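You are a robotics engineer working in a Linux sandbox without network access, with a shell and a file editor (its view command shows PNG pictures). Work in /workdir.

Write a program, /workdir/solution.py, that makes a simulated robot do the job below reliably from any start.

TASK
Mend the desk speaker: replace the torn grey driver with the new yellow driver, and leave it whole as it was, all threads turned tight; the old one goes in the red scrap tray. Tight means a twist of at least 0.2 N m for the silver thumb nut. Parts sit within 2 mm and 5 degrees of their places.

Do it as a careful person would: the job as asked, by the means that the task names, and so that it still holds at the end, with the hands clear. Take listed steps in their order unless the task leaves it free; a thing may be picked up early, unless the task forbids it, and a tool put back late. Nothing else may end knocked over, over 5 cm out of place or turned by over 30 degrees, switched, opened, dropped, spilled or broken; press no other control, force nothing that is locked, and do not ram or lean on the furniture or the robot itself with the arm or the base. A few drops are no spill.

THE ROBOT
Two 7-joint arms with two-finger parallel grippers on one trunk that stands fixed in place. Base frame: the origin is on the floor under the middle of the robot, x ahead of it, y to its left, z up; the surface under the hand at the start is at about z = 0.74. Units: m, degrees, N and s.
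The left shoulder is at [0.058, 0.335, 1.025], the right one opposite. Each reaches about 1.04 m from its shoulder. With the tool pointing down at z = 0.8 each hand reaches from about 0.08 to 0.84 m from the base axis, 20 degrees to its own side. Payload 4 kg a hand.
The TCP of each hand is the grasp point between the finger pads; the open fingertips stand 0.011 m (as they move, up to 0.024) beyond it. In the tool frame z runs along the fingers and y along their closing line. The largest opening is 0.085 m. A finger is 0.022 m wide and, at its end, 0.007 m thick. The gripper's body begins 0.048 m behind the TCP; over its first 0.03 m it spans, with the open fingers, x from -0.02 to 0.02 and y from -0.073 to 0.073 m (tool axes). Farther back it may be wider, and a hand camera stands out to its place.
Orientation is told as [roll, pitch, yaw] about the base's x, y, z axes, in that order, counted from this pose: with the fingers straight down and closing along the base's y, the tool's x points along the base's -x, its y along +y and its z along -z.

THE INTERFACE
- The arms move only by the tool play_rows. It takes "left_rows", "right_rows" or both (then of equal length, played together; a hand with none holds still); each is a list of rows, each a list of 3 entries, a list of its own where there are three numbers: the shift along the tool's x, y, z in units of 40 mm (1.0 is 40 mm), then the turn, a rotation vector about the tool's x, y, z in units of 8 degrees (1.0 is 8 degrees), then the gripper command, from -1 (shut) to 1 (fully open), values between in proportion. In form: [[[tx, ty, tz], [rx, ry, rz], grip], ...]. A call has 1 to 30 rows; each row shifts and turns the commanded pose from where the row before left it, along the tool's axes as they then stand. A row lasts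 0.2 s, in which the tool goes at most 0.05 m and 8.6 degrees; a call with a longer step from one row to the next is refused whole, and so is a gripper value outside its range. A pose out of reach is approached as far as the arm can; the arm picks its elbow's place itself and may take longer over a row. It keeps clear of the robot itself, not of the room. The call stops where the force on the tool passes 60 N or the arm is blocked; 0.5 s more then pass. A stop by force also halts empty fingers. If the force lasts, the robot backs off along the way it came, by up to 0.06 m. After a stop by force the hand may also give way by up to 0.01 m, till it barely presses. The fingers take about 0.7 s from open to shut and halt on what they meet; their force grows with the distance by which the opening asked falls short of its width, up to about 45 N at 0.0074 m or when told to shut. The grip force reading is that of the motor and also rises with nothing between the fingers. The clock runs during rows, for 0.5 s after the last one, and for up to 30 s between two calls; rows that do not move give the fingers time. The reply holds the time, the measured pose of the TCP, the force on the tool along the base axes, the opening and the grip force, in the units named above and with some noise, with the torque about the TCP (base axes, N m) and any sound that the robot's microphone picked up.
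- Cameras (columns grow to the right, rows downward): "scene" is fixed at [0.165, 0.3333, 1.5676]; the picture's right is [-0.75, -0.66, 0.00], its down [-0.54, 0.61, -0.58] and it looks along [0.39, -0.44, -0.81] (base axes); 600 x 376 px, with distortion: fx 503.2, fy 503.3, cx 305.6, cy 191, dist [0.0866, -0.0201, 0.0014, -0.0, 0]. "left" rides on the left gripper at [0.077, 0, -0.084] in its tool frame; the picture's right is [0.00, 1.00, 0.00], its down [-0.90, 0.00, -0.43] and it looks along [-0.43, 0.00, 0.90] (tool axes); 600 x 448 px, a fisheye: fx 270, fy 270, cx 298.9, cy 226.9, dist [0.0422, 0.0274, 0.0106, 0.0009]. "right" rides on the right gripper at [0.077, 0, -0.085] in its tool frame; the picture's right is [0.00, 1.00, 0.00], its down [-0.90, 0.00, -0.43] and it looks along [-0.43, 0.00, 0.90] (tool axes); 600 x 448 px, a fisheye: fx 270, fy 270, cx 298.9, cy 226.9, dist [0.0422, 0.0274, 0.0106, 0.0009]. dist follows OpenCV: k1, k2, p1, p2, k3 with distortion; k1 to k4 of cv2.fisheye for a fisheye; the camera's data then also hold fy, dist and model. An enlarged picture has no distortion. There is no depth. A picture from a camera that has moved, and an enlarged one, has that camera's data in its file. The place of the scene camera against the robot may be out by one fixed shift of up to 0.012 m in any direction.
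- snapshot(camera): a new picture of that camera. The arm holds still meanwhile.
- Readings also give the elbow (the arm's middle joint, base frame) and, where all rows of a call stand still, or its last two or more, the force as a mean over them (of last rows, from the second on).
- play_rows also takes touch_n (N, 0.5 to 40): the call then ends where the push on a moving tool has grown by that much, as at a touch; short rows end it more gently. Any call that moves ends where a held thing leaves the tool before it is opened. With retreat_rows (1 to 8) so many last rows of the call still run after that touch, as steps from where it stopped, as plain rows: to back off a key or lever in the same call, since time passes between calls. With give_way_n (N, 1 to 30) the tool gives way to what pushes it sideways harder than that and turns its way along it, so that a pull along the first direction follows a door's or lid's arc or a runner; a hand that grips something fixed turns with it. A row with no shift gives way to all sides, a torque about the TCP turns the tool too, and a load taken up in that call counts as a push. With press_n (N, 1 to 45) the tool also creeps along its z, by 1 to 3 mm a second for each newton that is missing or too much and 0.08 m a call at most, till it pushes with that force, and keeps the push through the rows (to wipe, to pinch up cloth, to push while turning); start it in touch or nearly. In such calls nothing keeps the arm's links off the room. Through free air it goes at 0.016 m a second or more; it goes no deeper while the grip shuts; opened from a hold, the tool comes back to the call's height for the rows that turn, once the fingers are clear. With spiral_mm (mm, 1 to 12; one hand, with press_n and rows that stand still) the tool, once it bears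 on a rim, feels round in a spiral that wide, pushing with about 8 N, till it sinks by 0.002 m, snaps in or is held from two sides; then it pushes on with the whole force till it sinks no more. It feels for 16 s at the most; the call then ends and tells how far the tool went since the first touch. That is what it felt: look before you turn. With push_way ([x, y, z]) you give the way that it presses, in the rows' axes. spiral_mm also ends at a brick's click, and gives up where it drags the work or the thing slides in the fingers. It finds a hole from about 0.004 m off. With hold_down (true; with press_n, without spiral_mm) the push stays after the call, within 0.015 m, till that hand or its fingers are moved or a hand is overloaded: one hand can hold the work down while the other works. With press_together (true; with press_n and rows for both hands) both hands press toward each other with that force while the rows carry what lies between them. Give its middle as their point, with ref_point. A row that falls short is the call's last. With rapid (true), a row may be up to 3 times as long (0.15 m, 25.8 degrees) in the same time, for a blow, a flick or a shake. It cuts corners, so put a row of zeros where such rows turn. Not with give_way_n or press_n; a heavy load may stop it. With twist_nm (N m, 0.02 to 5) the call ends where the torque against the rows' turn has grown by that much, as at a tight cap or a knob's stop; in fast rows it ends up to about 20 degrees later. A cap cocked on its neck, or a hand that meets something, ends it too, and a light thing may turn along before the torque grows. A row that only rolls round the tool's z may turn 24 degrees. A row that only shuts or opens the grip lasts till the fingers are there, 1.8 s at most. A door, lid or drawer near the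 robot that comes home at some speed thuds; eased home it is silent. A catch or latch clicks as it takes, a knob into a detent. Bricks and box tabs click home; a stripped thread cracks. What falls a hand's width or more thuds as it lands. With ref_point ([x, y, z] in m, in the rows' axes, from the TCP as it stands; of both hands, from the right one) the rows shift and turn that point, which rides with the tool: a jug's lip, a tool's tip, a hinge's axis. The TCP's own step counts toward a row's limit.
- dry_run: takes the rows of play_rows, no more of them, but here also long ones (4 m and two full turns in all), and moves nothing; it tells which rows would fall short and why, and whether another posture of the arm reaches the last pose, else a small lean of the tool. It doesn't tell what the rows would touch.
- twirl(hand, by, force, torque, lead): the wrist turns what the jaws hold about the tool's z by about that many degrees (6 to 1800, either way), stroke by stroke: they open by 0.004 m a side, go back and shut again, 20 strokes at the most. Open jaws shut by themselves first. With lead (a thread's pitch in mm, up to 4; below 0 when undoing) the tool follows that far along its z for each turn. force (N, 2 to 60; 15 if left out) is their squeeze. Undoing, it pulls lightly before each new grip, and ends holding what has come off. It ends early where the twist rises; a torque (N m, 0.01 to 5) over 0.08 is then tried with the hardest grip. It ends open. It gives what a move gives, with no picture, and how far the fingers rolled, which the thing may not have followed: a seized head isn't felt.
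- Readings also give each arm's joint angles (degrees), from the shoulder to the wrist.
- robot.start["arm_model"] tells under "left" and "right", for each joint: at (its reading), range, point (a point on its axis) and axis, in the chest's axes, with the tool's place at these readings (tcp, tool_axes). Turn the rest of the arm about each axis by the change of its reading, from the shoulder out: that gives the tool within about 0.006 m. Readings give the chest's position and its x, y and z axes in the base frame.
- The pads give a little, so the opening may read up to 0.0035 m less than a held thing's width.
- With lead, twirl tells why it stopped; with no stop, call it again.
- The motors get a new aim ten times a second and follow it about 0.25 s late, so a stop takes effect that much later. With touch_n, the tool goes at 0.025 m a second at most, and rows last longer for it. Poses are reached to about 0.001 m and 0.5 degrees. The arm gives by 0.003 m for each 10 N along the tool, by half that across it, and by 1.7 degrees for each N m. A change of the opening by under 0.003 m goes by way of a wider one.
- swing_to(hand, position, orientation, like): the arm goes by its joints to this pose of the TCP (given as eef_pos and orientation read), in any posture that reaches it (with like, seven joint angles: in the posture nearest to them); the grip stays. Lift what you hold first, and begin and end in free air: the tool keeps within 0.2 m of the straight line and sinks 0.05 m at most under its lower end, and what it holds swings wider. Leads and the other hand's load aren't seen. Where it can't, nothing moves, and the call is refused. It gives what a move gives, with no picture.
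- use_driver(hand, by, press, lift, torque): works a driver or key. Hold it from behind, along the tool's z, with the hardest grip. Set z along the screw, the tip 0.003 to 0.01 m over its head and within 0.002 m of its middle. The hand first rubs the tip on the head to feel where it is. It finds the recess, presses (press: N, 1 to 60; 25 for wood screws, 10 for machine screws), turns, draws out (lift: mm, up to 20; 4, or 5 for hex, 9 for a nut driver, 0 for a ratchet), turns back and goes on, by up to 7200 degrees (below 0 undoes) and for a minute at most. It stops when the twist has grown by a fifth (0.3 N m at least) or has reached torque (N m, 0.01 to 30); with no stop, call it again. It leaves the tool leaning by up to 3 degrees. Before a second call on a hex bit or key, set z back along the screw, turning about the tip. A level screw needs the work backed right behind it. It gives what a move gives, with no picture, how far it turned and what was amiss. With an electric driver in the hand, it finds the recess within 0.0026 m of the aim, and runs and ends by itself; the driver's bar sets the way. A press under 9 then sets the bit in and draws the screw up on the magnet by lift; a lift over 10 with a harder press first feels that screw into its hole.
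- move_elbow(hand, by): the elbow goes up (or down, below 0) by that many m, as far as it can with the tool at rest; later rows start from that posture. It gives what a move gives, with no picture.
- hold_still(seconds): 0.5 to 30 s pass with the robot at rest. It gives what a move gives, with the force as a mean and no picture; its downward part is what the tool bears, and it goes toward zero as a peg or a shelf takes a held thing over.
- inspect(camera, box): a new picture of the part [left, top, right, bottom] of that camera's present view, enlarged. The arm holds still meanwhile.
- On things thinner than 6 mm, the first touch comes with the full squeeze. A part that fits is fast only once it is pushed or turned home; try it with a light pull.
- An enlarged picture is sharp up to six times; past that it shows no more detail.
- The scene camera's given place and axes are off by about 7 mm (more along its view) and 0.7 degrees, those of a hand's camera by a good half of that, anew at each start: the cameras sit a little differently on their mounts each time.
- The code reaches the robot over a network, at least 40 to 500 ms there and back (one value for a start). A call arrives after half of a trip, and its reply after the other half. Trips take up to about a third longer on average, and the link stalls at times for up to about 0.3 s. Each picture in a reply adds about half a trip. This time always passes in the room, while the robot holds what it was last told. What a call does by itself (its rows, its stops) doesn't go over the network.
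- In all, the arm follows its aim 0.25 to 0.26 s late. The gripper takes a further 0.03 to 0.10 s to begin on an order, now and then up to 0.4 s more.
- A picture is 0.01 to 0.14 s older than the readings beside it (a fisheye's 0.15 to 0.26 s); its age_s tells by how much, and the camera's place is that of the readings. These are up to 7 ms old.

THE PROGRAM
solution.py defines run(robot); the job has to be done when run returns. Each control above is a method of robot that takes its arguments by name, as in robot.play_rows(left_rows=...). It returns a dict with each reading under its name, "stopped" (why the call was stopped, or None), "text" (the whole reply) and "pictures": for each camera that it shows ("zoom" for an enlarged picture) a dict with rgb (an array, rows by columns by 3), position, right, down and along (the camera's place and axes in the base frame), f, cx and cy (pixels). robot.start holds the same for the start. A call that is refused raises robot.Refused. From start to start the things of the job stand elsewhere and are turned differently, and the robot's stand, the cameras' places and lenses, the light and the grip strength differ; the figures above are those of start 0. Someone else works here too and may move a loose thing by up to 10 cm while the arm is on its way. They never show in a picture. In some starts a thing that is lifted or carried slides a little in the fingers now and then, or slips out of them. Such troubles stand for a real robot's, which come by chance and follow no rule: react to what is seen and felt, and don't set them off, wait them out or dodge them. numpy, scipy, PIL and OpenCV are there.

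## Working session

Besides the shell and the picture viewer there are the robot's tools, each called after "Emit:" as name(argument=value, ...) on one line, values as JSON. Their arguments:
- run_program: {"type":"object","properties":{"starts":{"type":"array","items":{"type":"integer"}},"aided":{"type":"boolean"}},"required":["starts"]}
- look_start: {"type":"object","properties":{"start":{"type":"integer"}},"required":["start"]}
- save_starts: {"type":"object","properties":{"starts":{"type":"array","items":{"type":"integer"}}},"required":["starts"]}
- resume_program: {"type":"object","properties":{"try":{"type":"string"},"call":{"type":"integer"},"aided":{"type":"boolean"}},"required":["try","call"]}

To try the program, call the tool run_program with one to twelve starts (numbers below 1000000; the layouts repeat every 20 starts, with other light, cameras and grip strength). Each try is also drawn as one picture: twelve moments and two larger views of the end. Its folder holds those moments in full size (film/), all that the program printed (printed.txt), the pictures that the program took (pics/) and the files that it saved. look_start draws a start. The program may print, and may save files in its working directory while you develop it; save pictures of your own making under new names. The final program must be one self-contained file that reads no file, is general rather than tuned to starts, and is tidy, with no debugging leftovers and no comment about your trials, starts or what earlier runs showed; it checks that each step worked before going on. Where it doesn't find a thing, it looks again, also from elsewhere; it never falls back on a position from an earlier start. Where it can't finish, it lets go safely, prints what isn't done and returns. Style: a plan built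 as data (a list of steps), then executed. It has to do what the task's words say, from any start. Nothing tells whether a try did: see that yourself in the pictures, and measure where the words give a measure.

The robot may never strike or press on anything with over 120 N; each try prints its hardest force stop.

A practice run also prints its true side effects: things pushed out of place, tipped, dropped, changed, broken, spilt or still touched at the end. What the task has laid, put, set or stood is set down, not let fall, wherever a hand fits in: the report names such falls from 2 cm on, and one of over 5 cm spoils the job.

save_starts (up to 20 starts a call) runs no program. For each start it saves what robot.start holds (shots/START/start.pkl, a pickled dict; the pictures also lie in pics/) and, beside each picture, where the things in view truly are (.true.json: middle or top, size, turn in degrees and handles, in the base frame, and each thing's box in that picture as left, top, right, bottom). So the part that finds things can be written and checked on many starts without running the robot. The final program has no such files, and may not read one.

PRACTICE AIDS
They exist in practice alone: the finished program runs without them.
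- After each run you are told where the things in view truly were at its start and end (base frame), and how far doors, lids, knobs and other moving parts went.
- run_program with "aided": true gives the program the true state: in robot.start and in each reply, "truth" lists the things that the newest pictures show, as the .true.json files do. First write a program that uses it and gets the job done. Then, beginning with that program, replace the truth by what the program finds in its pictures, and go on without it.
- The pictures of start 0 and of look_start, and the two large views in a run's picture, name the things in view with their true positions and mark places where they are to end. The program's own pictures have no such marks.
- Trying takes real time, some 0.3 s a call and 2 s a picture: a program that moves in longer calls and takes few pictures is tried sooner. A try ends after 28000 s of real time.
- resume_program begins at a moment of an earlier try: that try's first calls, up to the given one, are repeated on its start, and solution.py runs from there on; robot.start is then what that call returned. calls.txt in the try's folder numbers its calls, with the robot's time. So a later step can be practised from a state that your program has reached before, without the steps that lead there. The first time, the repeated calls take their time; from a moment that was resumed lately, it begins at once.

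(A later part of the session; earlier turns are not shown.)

```bash
cd /workdir; cat > dev/base.py <<'EOF'
import numpy as np, cv2, pickle, os, time
from scipy.spatial.transform import Rotation as Rot
np.set_printoptions(precision=4, suppress=True, linewidth=160)
R0 = np.diag([-1.0, 1.0, -1.0])
def ori(rpy):
    return Rot.from_euler('xyz', rpy, degrees=True).as_matrix() @ R0
def G(gap): return float(np.clip(gap/0.085*2-1,-1,1))
Z=[0,0,0]
def tr(r,*names):
    for t in r.get('truth',[]):
        if any(n in t['name'] for n in names) and 'centre' in t: print('    ',t['name'],t['centre'],t['yaw'],t['tilt'])
class Arm:
    def __init__(s, robot, side):
        s.r, s.side = robot, side
        s.last = robot.start
        s.grip = 1.0
        s.p, s.R = s.pose()
        s.n=0
    def pose(s):
        return np.array(s.last[s.side+'_eef_pos']), ori(s.last[s.side+'_orientation'])
    def rows(s, p, R, grip, step=0.045, turn=8):
        p0, Ra = s.p, s.R
        rv = Rot.from_matrix(Ra.T @ R).as_rotvec()
        n = int(max(1, np.ceil(np.linalg.norm(p-p0)/step), np.ceil(np.degrees(np.linalg.norm(rv))/turn)))
        out = []
        Rc = Ra
        for i in range(n):
            d = Rc.T @ (p-p0)/n
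            out.append([(d/0.04).tolist(), (np.degrees(rv)/n/8).tolist(), grip])
            Rc = Rc @ Rot.from_rotvec(rv/n).as_matrix()
        return out
    def play(s, rows, **kw):
        s.last = s.r.play_rows(**{s.side+'_rows': rows}, **kw)
        for d,t,g in rows:
            s.p = s.p + s.R@np.array(d)*0.04
            s.R = s.R@Rot.from_rotvec(np.array(t)*8.0,degrees=True).as_matrix()
            s.grip=g
        if s.last['stopped']: s.p,s.R=s.pose()
        return s.last
    def go(s, p, rpy=None, grip=None, step=0.045, **kw):
        if grip is not None: s.grip = grip
        R = s.R if rpy is None else ori(rpy)
        rows = s.rows(np.array(p, float), R, s.grip, step)
        while rows:
            s.play(rows[:30], **kw); rows = rows[30:]
            if s.last['stopped']: break
        return s.last
    def fine(s,p,rpy,n=3,tol=0.0003,log=False):
        for i in range(n):
            q,R=s.pose(); e=np.array(p)-q; E=ori(rpy)@R.T
            if np.linalg.norm(e)<tol: break
            s.play(s.rows(s.p+e,E@s.R,s.grip))
            if log: s.show('  fine')
    def gap(s, g):
        return s.play([[Z,Z,G(g)]])
    def roll(s,deg,dz=0.0):
        n=int(np.ceil(abs(deg)/24))
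        return [[[0,0,dz/n/0.04],[0,0,deg/n/8],s.grip] for i in range(n)]
    def pic(s,tag,box=(150,120,450,420)):
        r=s.r.inspect(camera=s.side,box=list(box))
        s.n+=1
        pickle.dump(r,open('z_%s.pkl'%tag,'wb'))
        return r
    def show(s, tag=''):
        l, k = s.last, s.side
        print(tag, l['time'], l[k+'_eef_pos'], 'err',np.round((s.pose()[0]-s.p)*1000,1), l[k+'_orientation'], 'F', l[k+'_ft_force'], 'T', l[k+'_wrist_torque'], 'gap', l[k+'_finger_gap'], l[k+'_grasp_force'], 'j7',l[k+'_joint angles'][6],'elb',l[k+'_elbow'][1], l['stopped'] or '')
EOF
cat dev/base.py > solution.py; cat >> solution.py <<'EOF'
def run(robot):
    a = Arm(robot, 'right'); b = Arm(robot,'left')
    b.go([0.4,0.35,1.1],[0,0,0])
    c=np.array([0.5139,-0.0300]); u=np.array([np.cos(np.radians(-93.1)),np.sin(np.radians(-93.1))])
    for i,(yaw,pitch,z,back) in enumerate([(0,0,0.95,0.0),(-90,0,0.95,0.0),(-180,0,0.95,0.0),(-90,20,0.90,-0.05),(-90,-10,0.89,0.02)]):
        d=np.array([np.cos(np.radians(yaw)),np.sin(np.radians(yaw))])
        a.go([*(c-back*d),z],[0,pitch,yaw]); a.show('view')
        a.pic('cal%d'%i,(150,60,450,360))
    a.go([0.38,-0.2,0.9],[0,0,0])
    for g in (0.085,0.058,0.024):
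        a.go([0.38,-0.2,0.772],[0,0,0],grip=G(g)); a.show('over')
        a.go([0.38,-0.2,0.745],[0,0,0],step=0.002,touch_n=2); a.show('touch')
    a.go([0.38,-0.2,0.9],[0,0,0],grip=G(0.04))
    n=c+0.047*u
    a.go([*n,0.90],[0,0,-270+180]); a.show('above')
    j7=a.last['right_joint angles'][6]
    yaw=-90-(j7+165)
    a.play(a.roll(j7+165)); a.show('wound')
    a.go([*n,0.862],step=0.02); a.show('down')
    a.fine([*n,0.862],[0,0,yaw],log=True)
    for k in range(8):
        g=-1.0 if k==0 else G(0.0235)
        a.grip=g
        a.play([[Z,Z,g]]+a.roll(-324,-0.0009)); a.show('stroke')
        if k>=5:
            p=a.p.copy()
            a.go(p+[0,0,0.003],step=0.0015); a.show('  pull')
            if abs(a.last['right_ft_force'][2])<2: break
            a.go(p)
        a.grip=G(0.034)
        a.play([[Z,Z,a.grip]]+a.roll(324)); a.show('  back')
    a.go(a.p+[0,0,0.03],grip=-1); a.show('lifted')
    r=a.pic('nut_in_hand',(200,180,400,380)); tr(r,'nut','cab')
EOF
```

```text
(no output)
```

Emit:
run_program(starts=[0], aided=true)

```text
start 0: the program ran to its end; ended at 122 s after 43 calls; force stops 0; side effects: sp nut1 is still touched; picture: runs/006_start0/film.png
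truly, at the start (base frame, m): wooden speaker cabinet middle [0.513, -0.054, 0.796], turned -93.0 degrees; new yellow driver middle [0.542, -0.27, 0.758], turned -107.0 degrees; black clamp plate middle [0.514, -0.03, 0.82], turned -93.0 degrees; silver grille middle [0.514, -0.03, 0.826], turned -93.0 degrees; red rubber washer middle [0.516, 0.017, 0.835], turned -93.0 degrees; red rubber washer middle [0.511, -0.077, 0.835], turned -93.0 degrees; silver thumb nut middle [0.516, 0.017, 0.847], turned -93.0 degrees; silver thumb nut middle [0.511, -0.077, 0.847], turned -93.0 degrees; torn grey driver middle [0.514, -0.03, 0.8], turned -93.0 degrees; scrap top [0.61, 0.205, 0.744], turned -90.0 degrees; red scrap tray middle [0.61, 0.205, 0.755], turned -90.0 degrees; desk speaker leaflet middle [0.716, -0.103, 0.873], turned -89.0 degrees; red silicone pad middle [0.425, 0.405, 0.744], turned 0.0 degrees; press plate middle [0.595, 0.415, 0.757], turned -90.0 degrees; yellow buffer middle [0.442, 0.55, 0.746], turned -90.0 degrees; black thumb nut middle [0.382, 0.539, 0.747], turned -90.0 degrees
truly, at the end (base frame, m): wooden speaker cabinet middle [0.511, -0.055, 0.796], turned -94.0 degrees; new yellow driver middle [0.542, -0.27, 0.758], turned -107.0 degrees; black clamp plate middle [0.513, -0.031, 0.82], turned -93.0 degrees; silver grille middle [0.513, -0.031, 0.827], turned -93.0 degrees; red rubber washer middle [0.516, 0.016, 0.835], turned -93.0 degrees; red rubber washer middle [0.511, -0.078, 0.836], turned -76.0 degrees; silver thumb nut middle [0.516, 0.016, 0.847], turned -94.0 degrees; silver thumb nut middle [0.51, -0.077, 0.889], turned -10.0 degrees; torn grey driver middle [0.513, -0.031, 0.8], turned -94.0 degrees; scrap top [0.61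, 0.205, 0.744], turned -90.0 degrees; desk speaker leaflet middle [0.716, -0.103, 0.873], turned -89.0 degrees; red scrap tray middle [0.61, 0.205, 0.755], turned -90.0 degrees; red silicone pad middle [0.425, 0.405, 0.744], turned 0.0 degrees; black thumb nut middle [0.382, 0.539, 0.747], turned -90.0 degrees; yellow buffer middle [0.442, 0.55, 0.746], turned -90.0 degrees; press plate middle [0.595, 0.415, 0.757], turned -90.0 degrees
 [0.3, -0.6, 58.5] F [-0.8, 0.4, -0.4] T [0.02, 0.01, -0.01] gap 0.0338 0.1 j7 -105.3 elb -0.0001 
stroke 59.9 [0.51, -0.0778, 0.8647] err [-1.  -0.6  0.6] [0.3, -0.2, 22.9] F [-1.0, 1.2, -0.9] T [-0.07, -0.03, 0.03] gap 0.0259 8.9 j7 129.7 elb -0.3754 
  back 65.6 [0.511, -0.0761, 0.8652] err [-0.   1.1  1.1] [0.2, -0.4, 58.5] F [0.9, 1.3, -0.4] T [0.0, 0.07, -0.02] gap 0.034 0.0 j7 -108.1 elb -0.0163 
stroke 71.2 [0.5103, -0.0774, 0.8655] err [-0.7 -0.1  0.5] [0.2, -0.3, 22.7] F [-1.8, -3.2, -2.8] T [-0.08, -0.05, 0.0] gap 0.0257 11.8 j7 133.3 elb -0.363 
  back 76.8 [0.5107, -0.0768, 0.8672] err [-0.3  0.5  2.2] [-0.2, -0.5, 58.5] F [0.3, -0.8, -0.3] T [0.02, 0.03, -0.02] gap 0.0342 0.1 j7 -106.6 elb -0.0032 
stroke 82.5 [0.5098, -0.0781, 0.8671] err [-1.2 -0.8  1.2] [0.0, -0.1, 22.8] F [-4.1, -0.8, 0.1] T [0.0, 0.09, 0.02] gap 0.0252 6.9 j7 133.3 elb -0.3629 
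  back 89.0 [0.5106, -0.0762, 0.8673] err [-0.4  1.1  1.4] [0.2, -0.5, 58.3] F [0.4, -0.5, 0.8] T [0.0, 0.02, -0.01] gap 0.0336 0.0 j7 -107.8 elb -0.0086 
stroke 94.6 [0.5104, -0.0778, 0.8685] err [-0.6 -0.5  1.7] [0.0, -0.3, 23.0] F [-2.0, -1.3, -0.7] T [-0.04, 0.02, 0.01] gap 0.0256 6.0 j7 130.3 elb -0.3753 
  back 100.2 [0.5105, -0.0764, 0.8694] err [-0.5  0.9  2.6] [0.1, -0.6, 58.3] F [-0.2, -0.6, -1.0] T [0.02, 0.0, -0.02] gap 0.034 0.1 j7 -107.9 elb -0.0109 
stroke 105.8 [0.5105, -0.0779, 0.8696] err [-0.5 -0.6  1.9] [0.1, -0.4, 22.8] F [-0.6, 0.0, -4.6] T [0.04, 0.01, -0.02] gap 0.0259 11.5 j7 130.0 elb -0.3748 
  pull 107.1 [0.5096, -0.0773, 0.8702] err [-1.4 -0.  -0.5] [0.1, -0.3, 22.5] F [0.2, -0.4, -9.5] T [-0.1, 0.0, 0.03] gap 0.0259 11.1 j7 129.7 elb -0.374 
  back 114.0 [0.5107, -0.0777, 0.8708] err [-0.3 -0.4  3.1] [0.1, -0.6, 58.5] F [0.0, -1.3, -0.6] T [0.04, 0.04, 0.01] gap 0.0339 0.0 j7 -107.7 elb -0.0121 
stroke 119.6 [0.5108, -0.0779, 0.8734] err [-0.2 -0.6  4.8] [0.5, -0.6, 22.9] F [-4.4, -2.5, 0.9] T [-0.07, 0.14, 0.02] gap 0.0262 11.3 j7 130.5 elb -0.3743 
  pull 121.0 [0.5111, -0.0768, 0.8752] err [0.1 0.5 3.6] [0.5, -0.5, 22.6] F [0.4, -0.9, 0.0] T [-0.02, 0.02, 0.03] gap 0.0262 11.4 j7 130.3 elb -0.3734 
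lifted 121.9 [0.5102, -0.077, 0.9063] err [-0.8  0.3  4.7] [0.4, -0.2, 22.5] F [-0.8, -0.4, -0.5] T [-0.01, -0.03, 0.01] gap 0.0262 42.3 j7 132.1 elb -0.3757 
     wooden speaker cabinet [0.511, -0.055, 0.796] -94.0 0
     silver thumb nut [0.516, 0.016, 0.847] -94.0 0
     silver thumb nut [0.51, -0.077, 0.889] -10.0 0
     black thumb nut [0.382, 0.539, 0.747] -90.0 0
```

```bash
cd /workdir/runs; cat 006*/printed.txt
```

```text
view 3.9 [0.5146, -0.0294, 0.9497] err [ 0.7  0.6 -0.3] [0.0, 0.0, 0.0] F [1.2, -0.2, 0.2] T [0.0, -0.05, -0.01] gap 0.0852 0.1 j7 123.6 elb -0.2854 
view 8.0 [0.5145, -0.0298, 0.9495] err [ 0.6  0.2 -0.5] [-0.1, 0.0, -89.9] F [0.0, -0.4, -0.9] T [0.03, 0.04, 0.02] gap 0.0852 0.1 j7 44.4 elb -0.2494 
view 11.3 [0.5136, -0.0296, 0.9493] err [-0.3  0.4 -0.7] [0.0, 0.0, 180.0] F [-0.1, 0.0, -0.5] T [0.05, 0.0, 0.02] gap 0.0852 0.1 j7 -35.3 elb -0.2073 
view 14.7 [0.5134, -0.0811, 0.8997] err [-0.5 -1.1 -0.3] [0.4, 20.1, -89.8] F [0.1, 0.3, -0.9] T [-0.01, -0.04, -0.01] gap 0.0852 0.0 j7 61.5 elb -0.3728 
view 16.5 [0.5142, -0.0104, 0.8898] err [ 0.3 -0.4 -0.2] [0.1, -9.7, -90.0] F [-0.3, 0.2, -0.2] T [0.0, -0.01, 0.02] gap 0.0852 0.1 j7 37.5 elb -0.1878 
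over 21.2 [0.3811, -0.2016, 0.7711] err [ 1.1 -1.6 -0.9] [0.2, 0.1, -0.1] F [0.4, -0.2, 0.1] T [0.04, 0.06, 0.01] gap 0.0852 0.0 j7 110.4 elb -0.3597 
touch 24.4 [0.38, -0.2001, 0.7509] err [0. 0. 0.] [0.1, 0.0, -0.1] F [-0.1, -0.2, 0.0] T [0.0, -0.01, 0.0] gap 0.0852 0.0 j7 106.4 elb -0.3443 stopped in row 13 (right hand): the force on the tool changed by as much as was asked; the commanded pose now lies on the row's line, as far along as the tool got
over 25.8 [0.3796, -0.1998, 0.772] err [-0.4  0.2  0. ] [0.1, 0.0, -0.1] F [0.8, -0.5, 0.2] T [0.0, 0.02, 0.02] gap 0.0584 0.0 j7 109.8 elb -0.3591 
touch 28.2 [0.3798, -0.2002, 0.7594] err [0. 0. 0.] [0.1, 0.0, -0.1] F [-0.2, -0.7, 0.3] T [-0.03, -0.01, 0.04] gap 0.0584 0.1 j7 107.7 elb -0.3524 stopped in row 9 (right hand): the force on the tool changed by as much as was asked; the commanded pose now lies on the row's line, as far along as the tool got
over 29.1 [0.3804, -0.1994, 0.772] err [0.4 0.6 0. ] [0.1, 0.0, -0.1] F [-0.6, 0.1, 0.1] T [0.02, 0.0, -0.01] gap 0.0242 0.1 j7 109.7 elb -0.3576 
touch 30.9 [0.3801, -0.1994, 0.7638] err [0. 0. 0.] [0.0, 0.0, 0.0] F [-0.7, 0.1, 0.2] T [-0.02, -0.01, 0.01] gap 0.0242 0.0 j7 108.5 elb -0.3532 stopped in row 6 (right hand): the force on the tool changed by as much as was asked; the commanded pose now lies on the row's line, as far along as the tool got
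above 35.4 [0.5105, -0.0774, 0.8998] err [-0.9 -0.5 -0.2] [-0.2, -0.2, -90.0] F [-0.1, 0.4, -0.3] T [-0.04, -0.05, 0.02] gap 0.0402 0.1 j7 46.6 elb -0.2718 
wound 39.0 [0.5104, -0.0761, 0.9] err [-1.   0.8 -0. ] [-0.4, 0.0, 58.6] F [0.1, 1.1, 0.3] T [-0.03, -0.02, -0.01] gap 0.0402 0.0 j7 -110.0 elb -0.0197 
down 40.1 [0.5104, -0.0768, 0.862] err [-1.   0.1 -0. ] [-0.1, 0.1, 58.5] F [0.9, 1.3, 0.4] T [-0.01, 0.01, 0.0] gap 0.0402 0.1 j7 -108.5 elb -0.0095 
  fine 41.0 [0.5124, -0.0773, 0.862] err [ 0.1 -0.2 -0. ] [-0.1, 0.2, 58.4] F [-0.2, 0.1, 0.1] T [-0.01, -0.03, -0.02] gap 0.0402 0.1 j7 -108.6 elb -0.0116 
  fine 41.9 [0.5116, -0.0764, 0.8617] err [ 0.3  0.3 -0.3] [-0.1, 0.2, 58.4] F [0.2, 0.3, 0.6] T [0.01, 0.01, -0.02] gap 0.0402 0.1 j7 -108.6 elb -0.01 
  fine 42.8 [0.5109, -0.0774, 0.8629] err [-0.1 -0.2  0.6] [0.2, -0.5, 58.4] F [0.9, 0.4, -0.6] T [-0.01, 0.0, -0.04] gap 0.0402 0.1 j7 -108.0 elb -0.0116 
stroke 48.6 [0.5104, -0.0773, 0.8634] err [-0.6 -0.1  0.2] [0.2, -0.4, 22.7] F [-0.2, 0.4, -0.1] T [-0.03, -0.02, 0.02] gap 0.0251 45.1 j7 133.3 elb -0.3623 
  back 54.4 [0.5106, -0.0772, 0.8633] err [-0.4  0.   0.1] [0.3, -0.6, 58.5] F [-0.8, 0.4, -0.4] T [0.02, 0.01, -0.01] gap 0.0338 0.1 j7 -105.3 elb -0.0001 
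stroke 59.9 [0.51, -0.0778, 0.8647] err [-1.  -0.6  0.6] [0.3, -0.2, 22.9] F [-1.0, 1.2, -0.9] T [-0.07, -0.03, 0.03] gap 0.0259 8.9 j7 129.7 elb -0.3754 
  back 65.6 [0.511, -0.0761, 0.8652] err [-0.   1.1  1.1] [0.2, -0.4, 58.5] F [0.9, 1.3, -0.4] T [0.0, 0.07, -0.02] gap 0.034 0.0 j7 -108.1 elb -0.0163 
stroke 71.2 [0.5103, -0.0774, 0.8655] err [-0.7 -0.1  0.5] [0.2, -0.3, 22.7] F [-1.8, -3.2, -2.8] T [-0.08, -0.05, 0.0] gap 0.0257 11.8 j7 133.3 elb -0.363 
  back 76.8 [0.5107, -0.0768, 0.8672] err [-0.3  0.5  2.2] [-0.2, -0.5, 58.5] F [0.3, -0.8, -0.3] T [0.02, 0.03, -0.02] gap 0.0342 0.1 j7 -106.6 elb -0.0032 
stroke 82.5 [0.5098, -0.0781, 0.8671] err [-1.2 -0.8  1.2] [0.0, -0.1, 22.8] F [-4.1, -0.8, 0.1] T [0.0, 0.09, 0.02] gap 0.0252 6.9 j7 133.3 elb -0.3629 
  back 89.0 [0.5106, -0.0762, 0.8673] err [-0.4  1.1  1.4] [0.2, -0.5, 58.3] F [0.4, -0.5, 0.8] T [0.0, 0.02, -0.01] gap 0.0336 0.0 j7 -107.8 elb -0.0086 
stroke 94.6 [0.5104, -0.0778, 0.8685] err [-0.6 -0.5  1.7] [0.0, -0.3, 23.0] F [-2.0, -1.3, -0.7] T [-0.04, 0.02, 0.01] gap 0.0256 6.0 j7 130.3 elb -0.3753 
  back 100.2 [0.5105, -0.0764, 0.8694] err [-0.5  0.9  2.6] [0.1, -0.6, 58.3] F [-0.2, -0.6, -1.0] T [0.02, 0.0, -0.02] gap 0.034 0.1 j7 -107.9 elb -0.0109 
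stroke 105.8 [0.5105, -0.0779, 0.8696] err [-0.5 -0.6  1.9] [0.1, -0.4, 22.8] F [-0.6, 0.0, -4.6] T [0.04, 0.01, -0.02] gap 0.0259 11.5 j7 130.0 elb -0.3748 
  pull 107.1 [0.5096, -0.0773, 0.8702] err [-1.4 -0.  -0.5] [0.1, -0.3, 22.5] F [0.2, -0.4, -9.5] T [-0.1, 0.0, 0.03] gap 0.0259 11.1 j7 129.7 elb -0.374 
  back 114.0 [0.5107, -0.0777, 0.8708] err [-0.3 -0.4  3.1] [0.1, -0.6, 58.5] F [0.0, -1.3, -0.6] T [0.04, 0.04, 0.01] gap 0.0339 0.0 j7 -107.7 elb -0.0121 
stroke 119.6 [0.5108, -0.0779, 0.8734] err [-0.2 -0.6  4.8] [0.5, -0.6, 22.9] F [-4.4, -2.5, 0.9] T [-0.07, 0.14, 0.02] gap 0.0262 11.3 j7 130.5 elb -0.3743 
  pull 121.0 [0.5111, -0.0768, 0.8752] err [0.1 0.5 3.6] [0.5, -0.5, 22.6] F [0.4, -0.9, 0.0] T [-0.02, 0.02, 0.03] gap 0.0262 11.4 j7 130.3 elb -0.3734 
lifted 121.9 [0.5102, -0.077, 0.9063] err [-0.8  0.3  4.7] [0.4, -0.2, 22.5] F [-0.8, -0.4, -0.5] T [-0.01, -0.03, 0.01] gap 0.0262 42.3 j7 132.1 elb -0.3757 
     wooden speaker cabinet [0.511, -0.055, 0.796] -94.0 0
     silver thumb nut [0.516, 0.016, 0.847] -94.0 0
     silver thumb nut [0.51, -0.077, 0.889] -10.0 0
     black thumb nut [0.382, 0.539, 0.747] -90.0 0
```

```bash
cd /workdir; cat > dev/topdown.py <<'EOF'
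import numpy as np, cv2, pickle, json
def project(p, X):
    d=X-p['position']; x=d@p['right']; y=d@p['down']; z=d@p['along']
    if p.get('model')=='fisheye':
        r=np.hypot(x,y); th=np.arctan2(r,z); k=p['dist']
        s=th*(1+k[0]*th**2+k[1]*th**4+k[2]*th**6+k[3]*th**8)/np.maximum(r,1e-9)
        return np.stack([p['cx']+p['f']*x*s,p['cy']+p['fy']*y*s],-1)
    a,b=x/z,y/z
    return np.stack([p['cx']+p['f']*a,p['cy']+p['f']*b],-1)
if __name__=='__main__':
    tiles=[]
    for s in range(20):
        d=pickle.load(open(f'shots/{s}/start.pkl','rb'))
        xs=np.arange(0.9,0.1,-0.0025); ys=np.arange(0.35,-0.77,-0.0025)
        X=np.stack(np.broadcast_arrays(xs[:,None],ys[None,:],0.74),-1)
        p=d['pictures']['right']; uv=project(p,X).astype(np.float32)
        im=cv2.remap(p['rgb'],uv[...,0],uv[...,1],cv2.INTER_LINEAR)
        for x in (0.2,0.4,0.6,0.8): cv2.line(im,(0,int((0.9-x)/0.0025)),(8,int((0.9-x)/0.0025)),(255,255,0))
        for y in (0.2,0,-0.2,-0.4,-0.6): cv2.line(im,(int((0.35-y)/0.0025),305),(int((0.35-y)/0.0025),320),(255,255,0))
        cv2.putText(im,str(s),(10,20),0,0.7,(0,255,0),2)
        tiles.append(im)
    cv2.imwrite('/tmp/m.png',np.vstack([np.hstack(tiles[i:i+4]) for i in range(0,20,4)])[...,::-1])
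EOF
python3 dev/topdown.py
```

```text
(no output)
```

View /tmp/m.png

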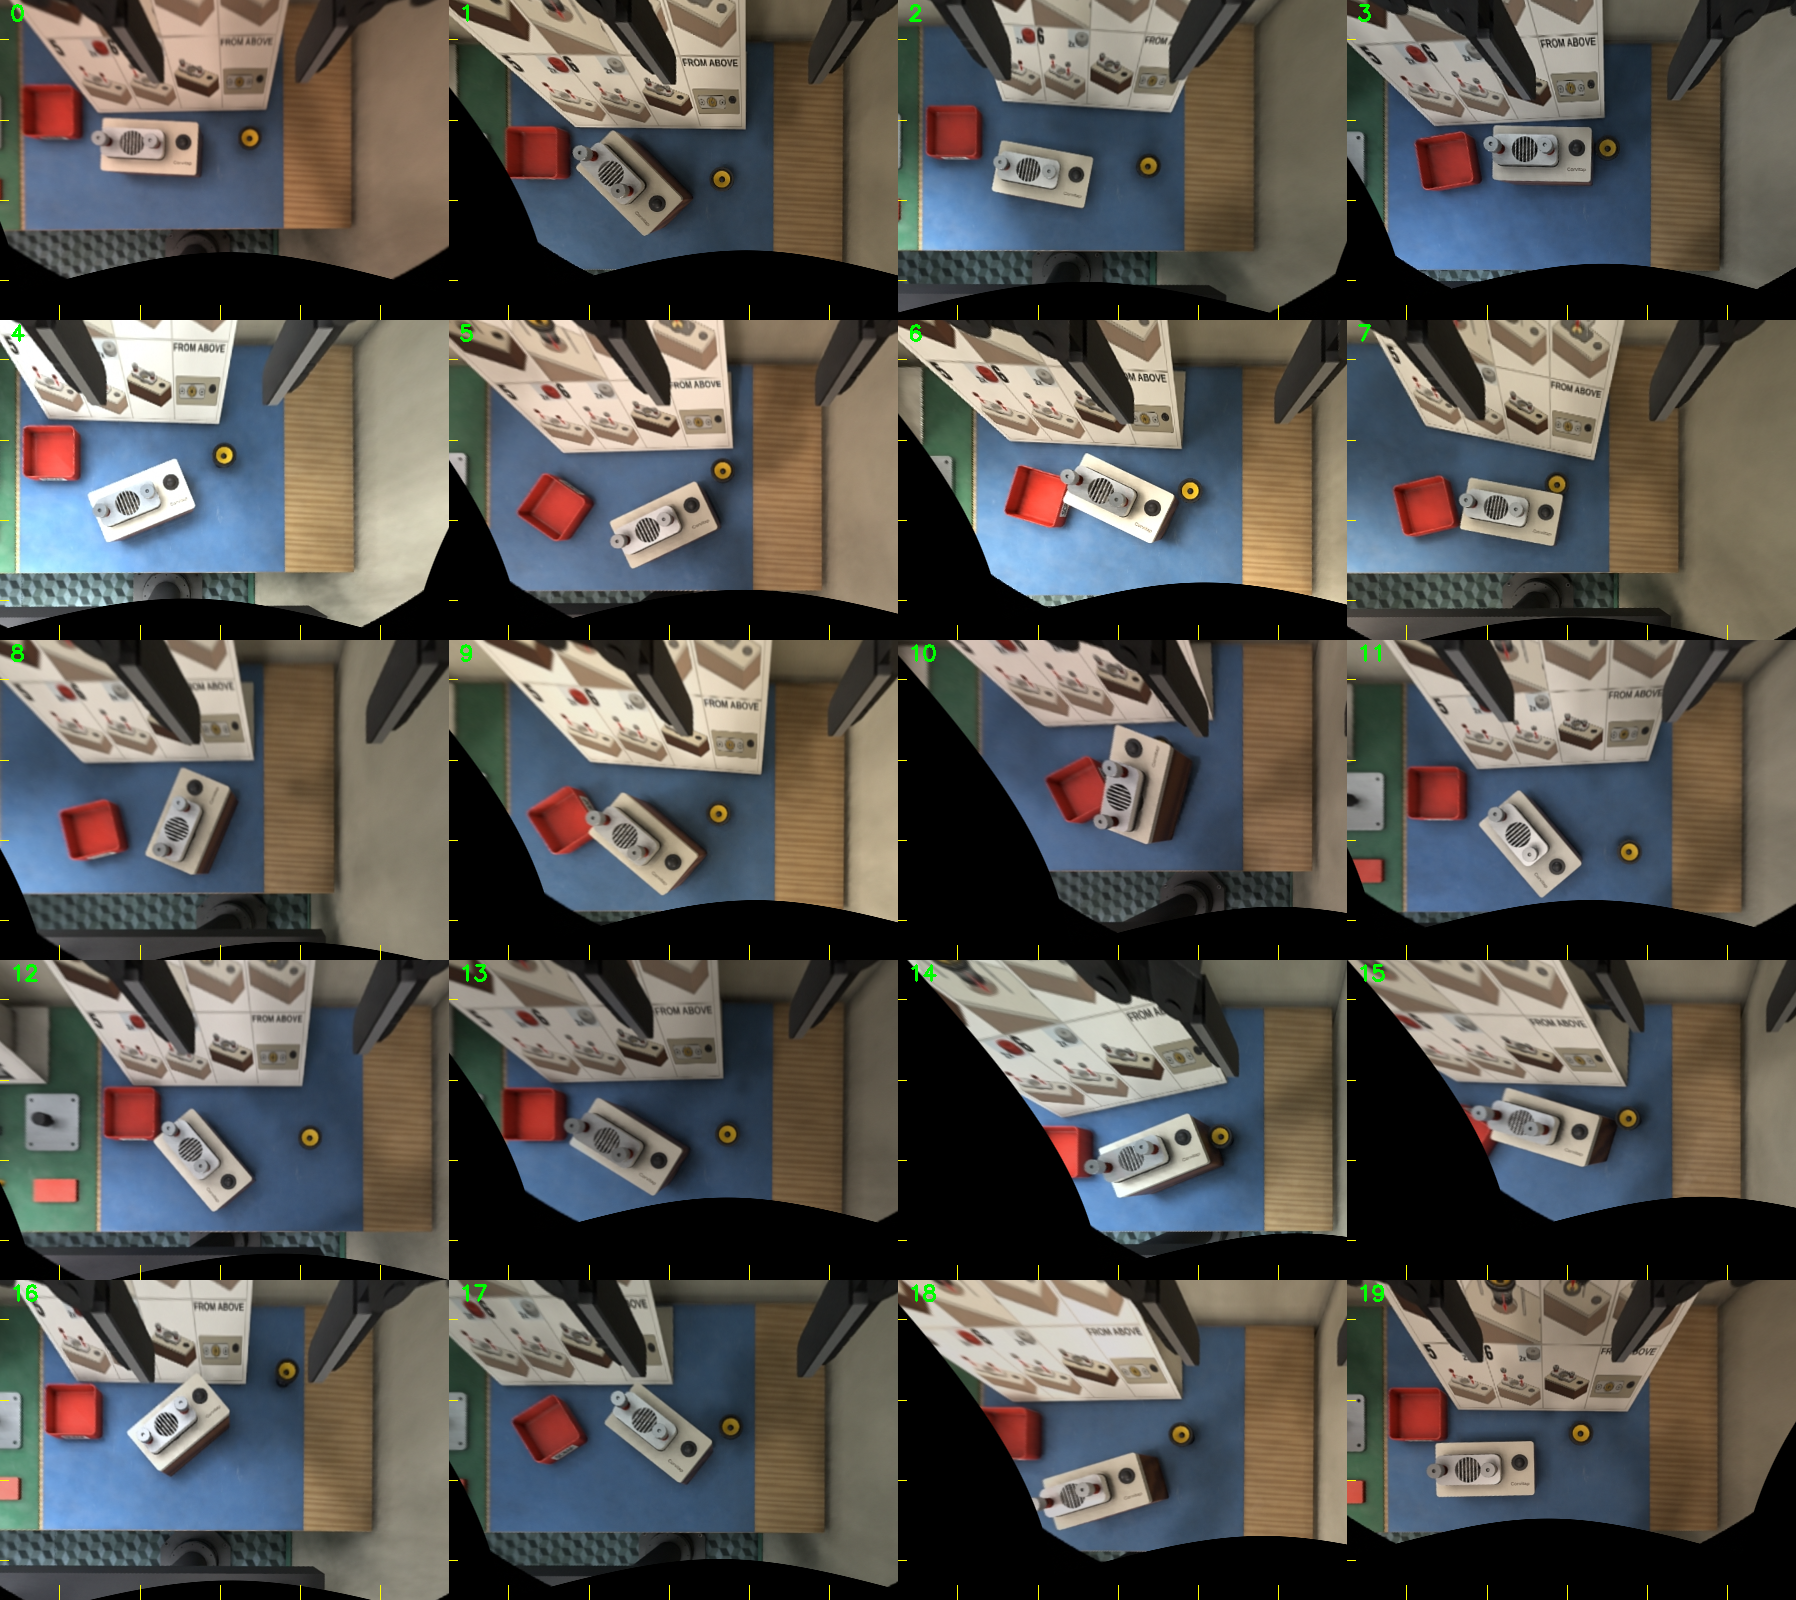

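```bash
cd /workdir; ls runs/006_start0/*.pkl; python3 - <<'EOF'
import pickle,sys
sys.path.insert(0,'dev')
from topdown import *
ims=[]
for i in range(5):
    r=pickle.load(open(f'runs/006_start0/z_cal{i}.pkl','rb')); p=r['pictures']['zoom']
    print(p['f'],p['cx'],p['cy'],p['position'],r['right_eef_pos'],r['right_orientation'])
    ims.append(p['rgb'])
r=pickle.load(open(f'runs/006_start0/z_nut_in_hand.pkl','rb')); p=r['pictures']['zoom'];print(p['f'],p['cx'],p['cy']); ims.append(p['rgb'])
cv2.imwrite('/tmp/m.png',np.vstack([np.hstack(ims[:3]),np.hstack(ims[3:])])[...,::-1])
EOF
```

```text
runs/006_start0/z_cal0.pkl
runs/006_start0/z_cal1.pkl
runs/006_start0/z_cal2.pkl
runs/006_start0/z_cal3.pkl
runs/006_start0/z_cal4.pkl
runs/006_start0/z_nut_in_hand.pklTraceback (most recent call last):
  File "<stdin>", line 7, in <module>
KeyError: 'right_eef_pos'
```

View /tmp/m.png

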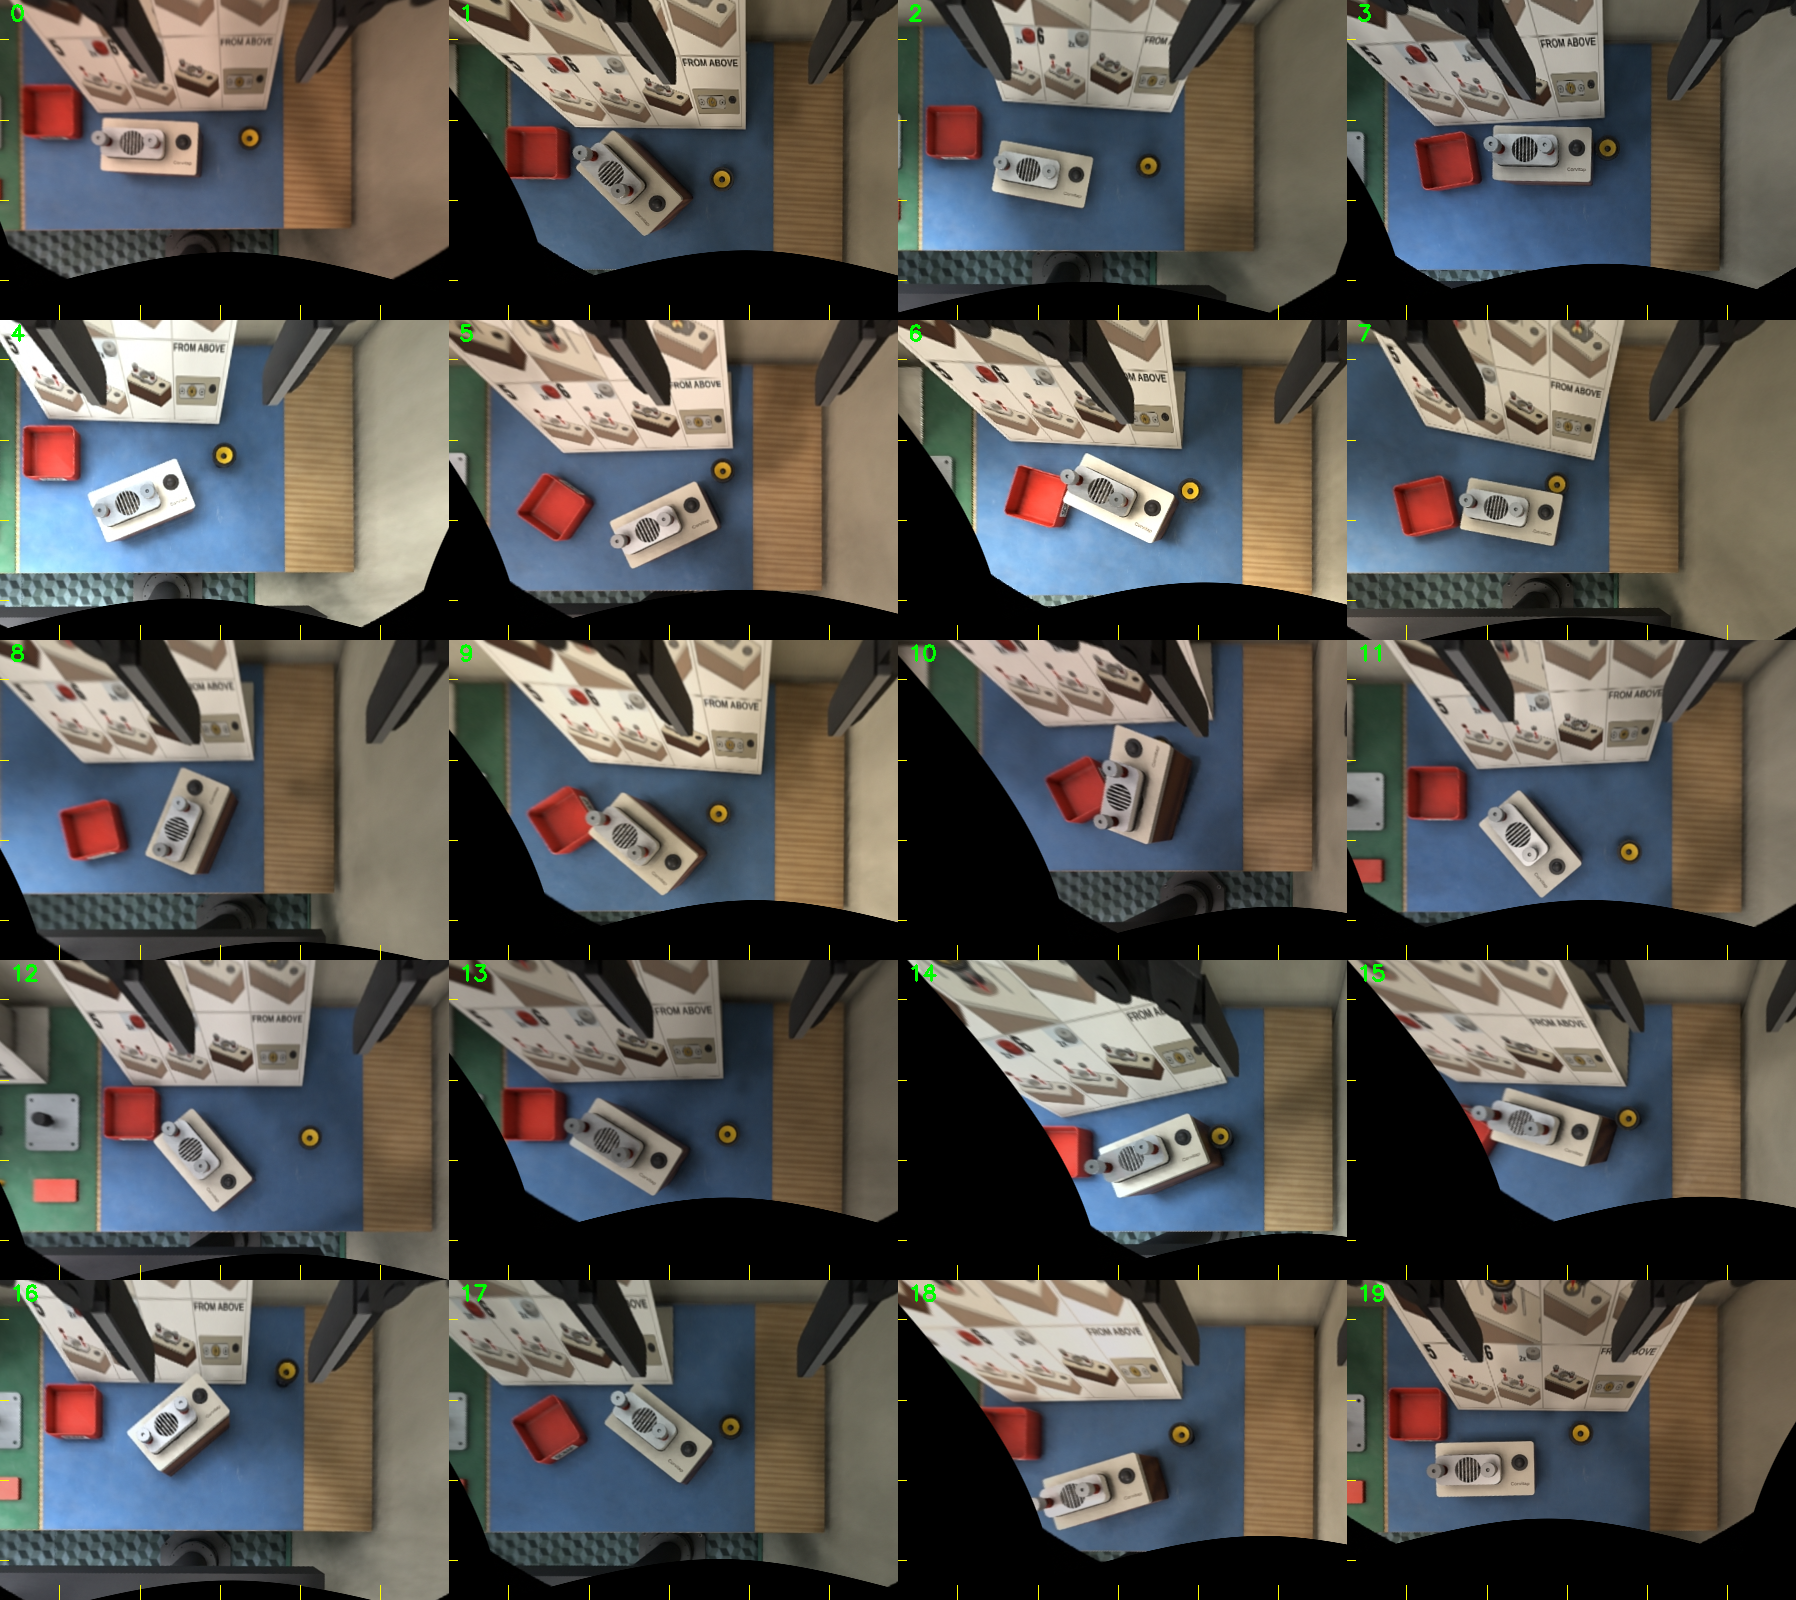

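```bash
cd /workdir; python3 - <<'EOF'
import pickle,sys
sys.path.insert(0,'dev')
from topdown import *
ims=[]
for i in range(5):
    r=pickle.load(open(f'runs/006_start0/z_cal{i}.pkl','rb')); p=r['pictures']['zoom']
    print(list(r.keys()),p['f'],p['cx'],p['cy'],p['position'],p['right'],p['along'])
    ims.append(p['rgb'])
r=pickle.load(open(f'runs/006_start0/z_nut_in_hand.pkl','rb')); p=r['pictures']['zoom'];print(p['f'],p['cx'],p['cy']); ims.append(p['rgb'])
cv2.imwrite('/tmp/m2.png',np.vstack([np.hstack(ims[:3]),np.hstack(ims[3:])])[...,::-1])
EOF
```

```text
['stopped', 'text', '1.62 times; it has an f, cx and cy of its own', 'truth', 'pictures'] 437.3 297.2 339.4 [ 0.4385 -0.03    1.0351] [ 9.e-04  1.e+00 -1.e-03] [ 0.4323 -0.0013 -0.9017]
['stopped', 'text', '1.62 times; it has an f, cx and cy of its own', 'truth', 'pictures'] 437.3 297.2 339.4 [0.5155 0.0466 1.035 ] [1.0e+00 1.4e-03 5.0e-04] [ 0.001  -0.4321 -0.9018]
['stopped', 'text', '1.62 times; it has an f, cx and cy of its own', 'truth', 'pictures'] 437.3 297.2 339.4 [ 0.5914 -0.03    1.0348] [ 0.0016 -1.      0.002 ] [-0.4287 -0.0026 -0.9035]
['stopped', 'text', '1.62 times; it has an f, cx and cy of its own', 'truth', 'pictures'] 437.3 297.2 339.4 [ 0.5139 -0.0383  1.0066] [ 1.e+00 -3.e-04  7.e-03] [ 0.0069 -0.0947 -0.9955]
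['stopped', 'text', '1.62 times; it has an f, cx and cy of its own', 'truth', 'pictures'] 437.3 297.2 339.4 [0.5151 0.0787 0.9612] [1.0e+00 1.0e-04 3.3e-03] [ 0.0027 -0.5778 -0.8161]
705.3 296.4 134.4
```

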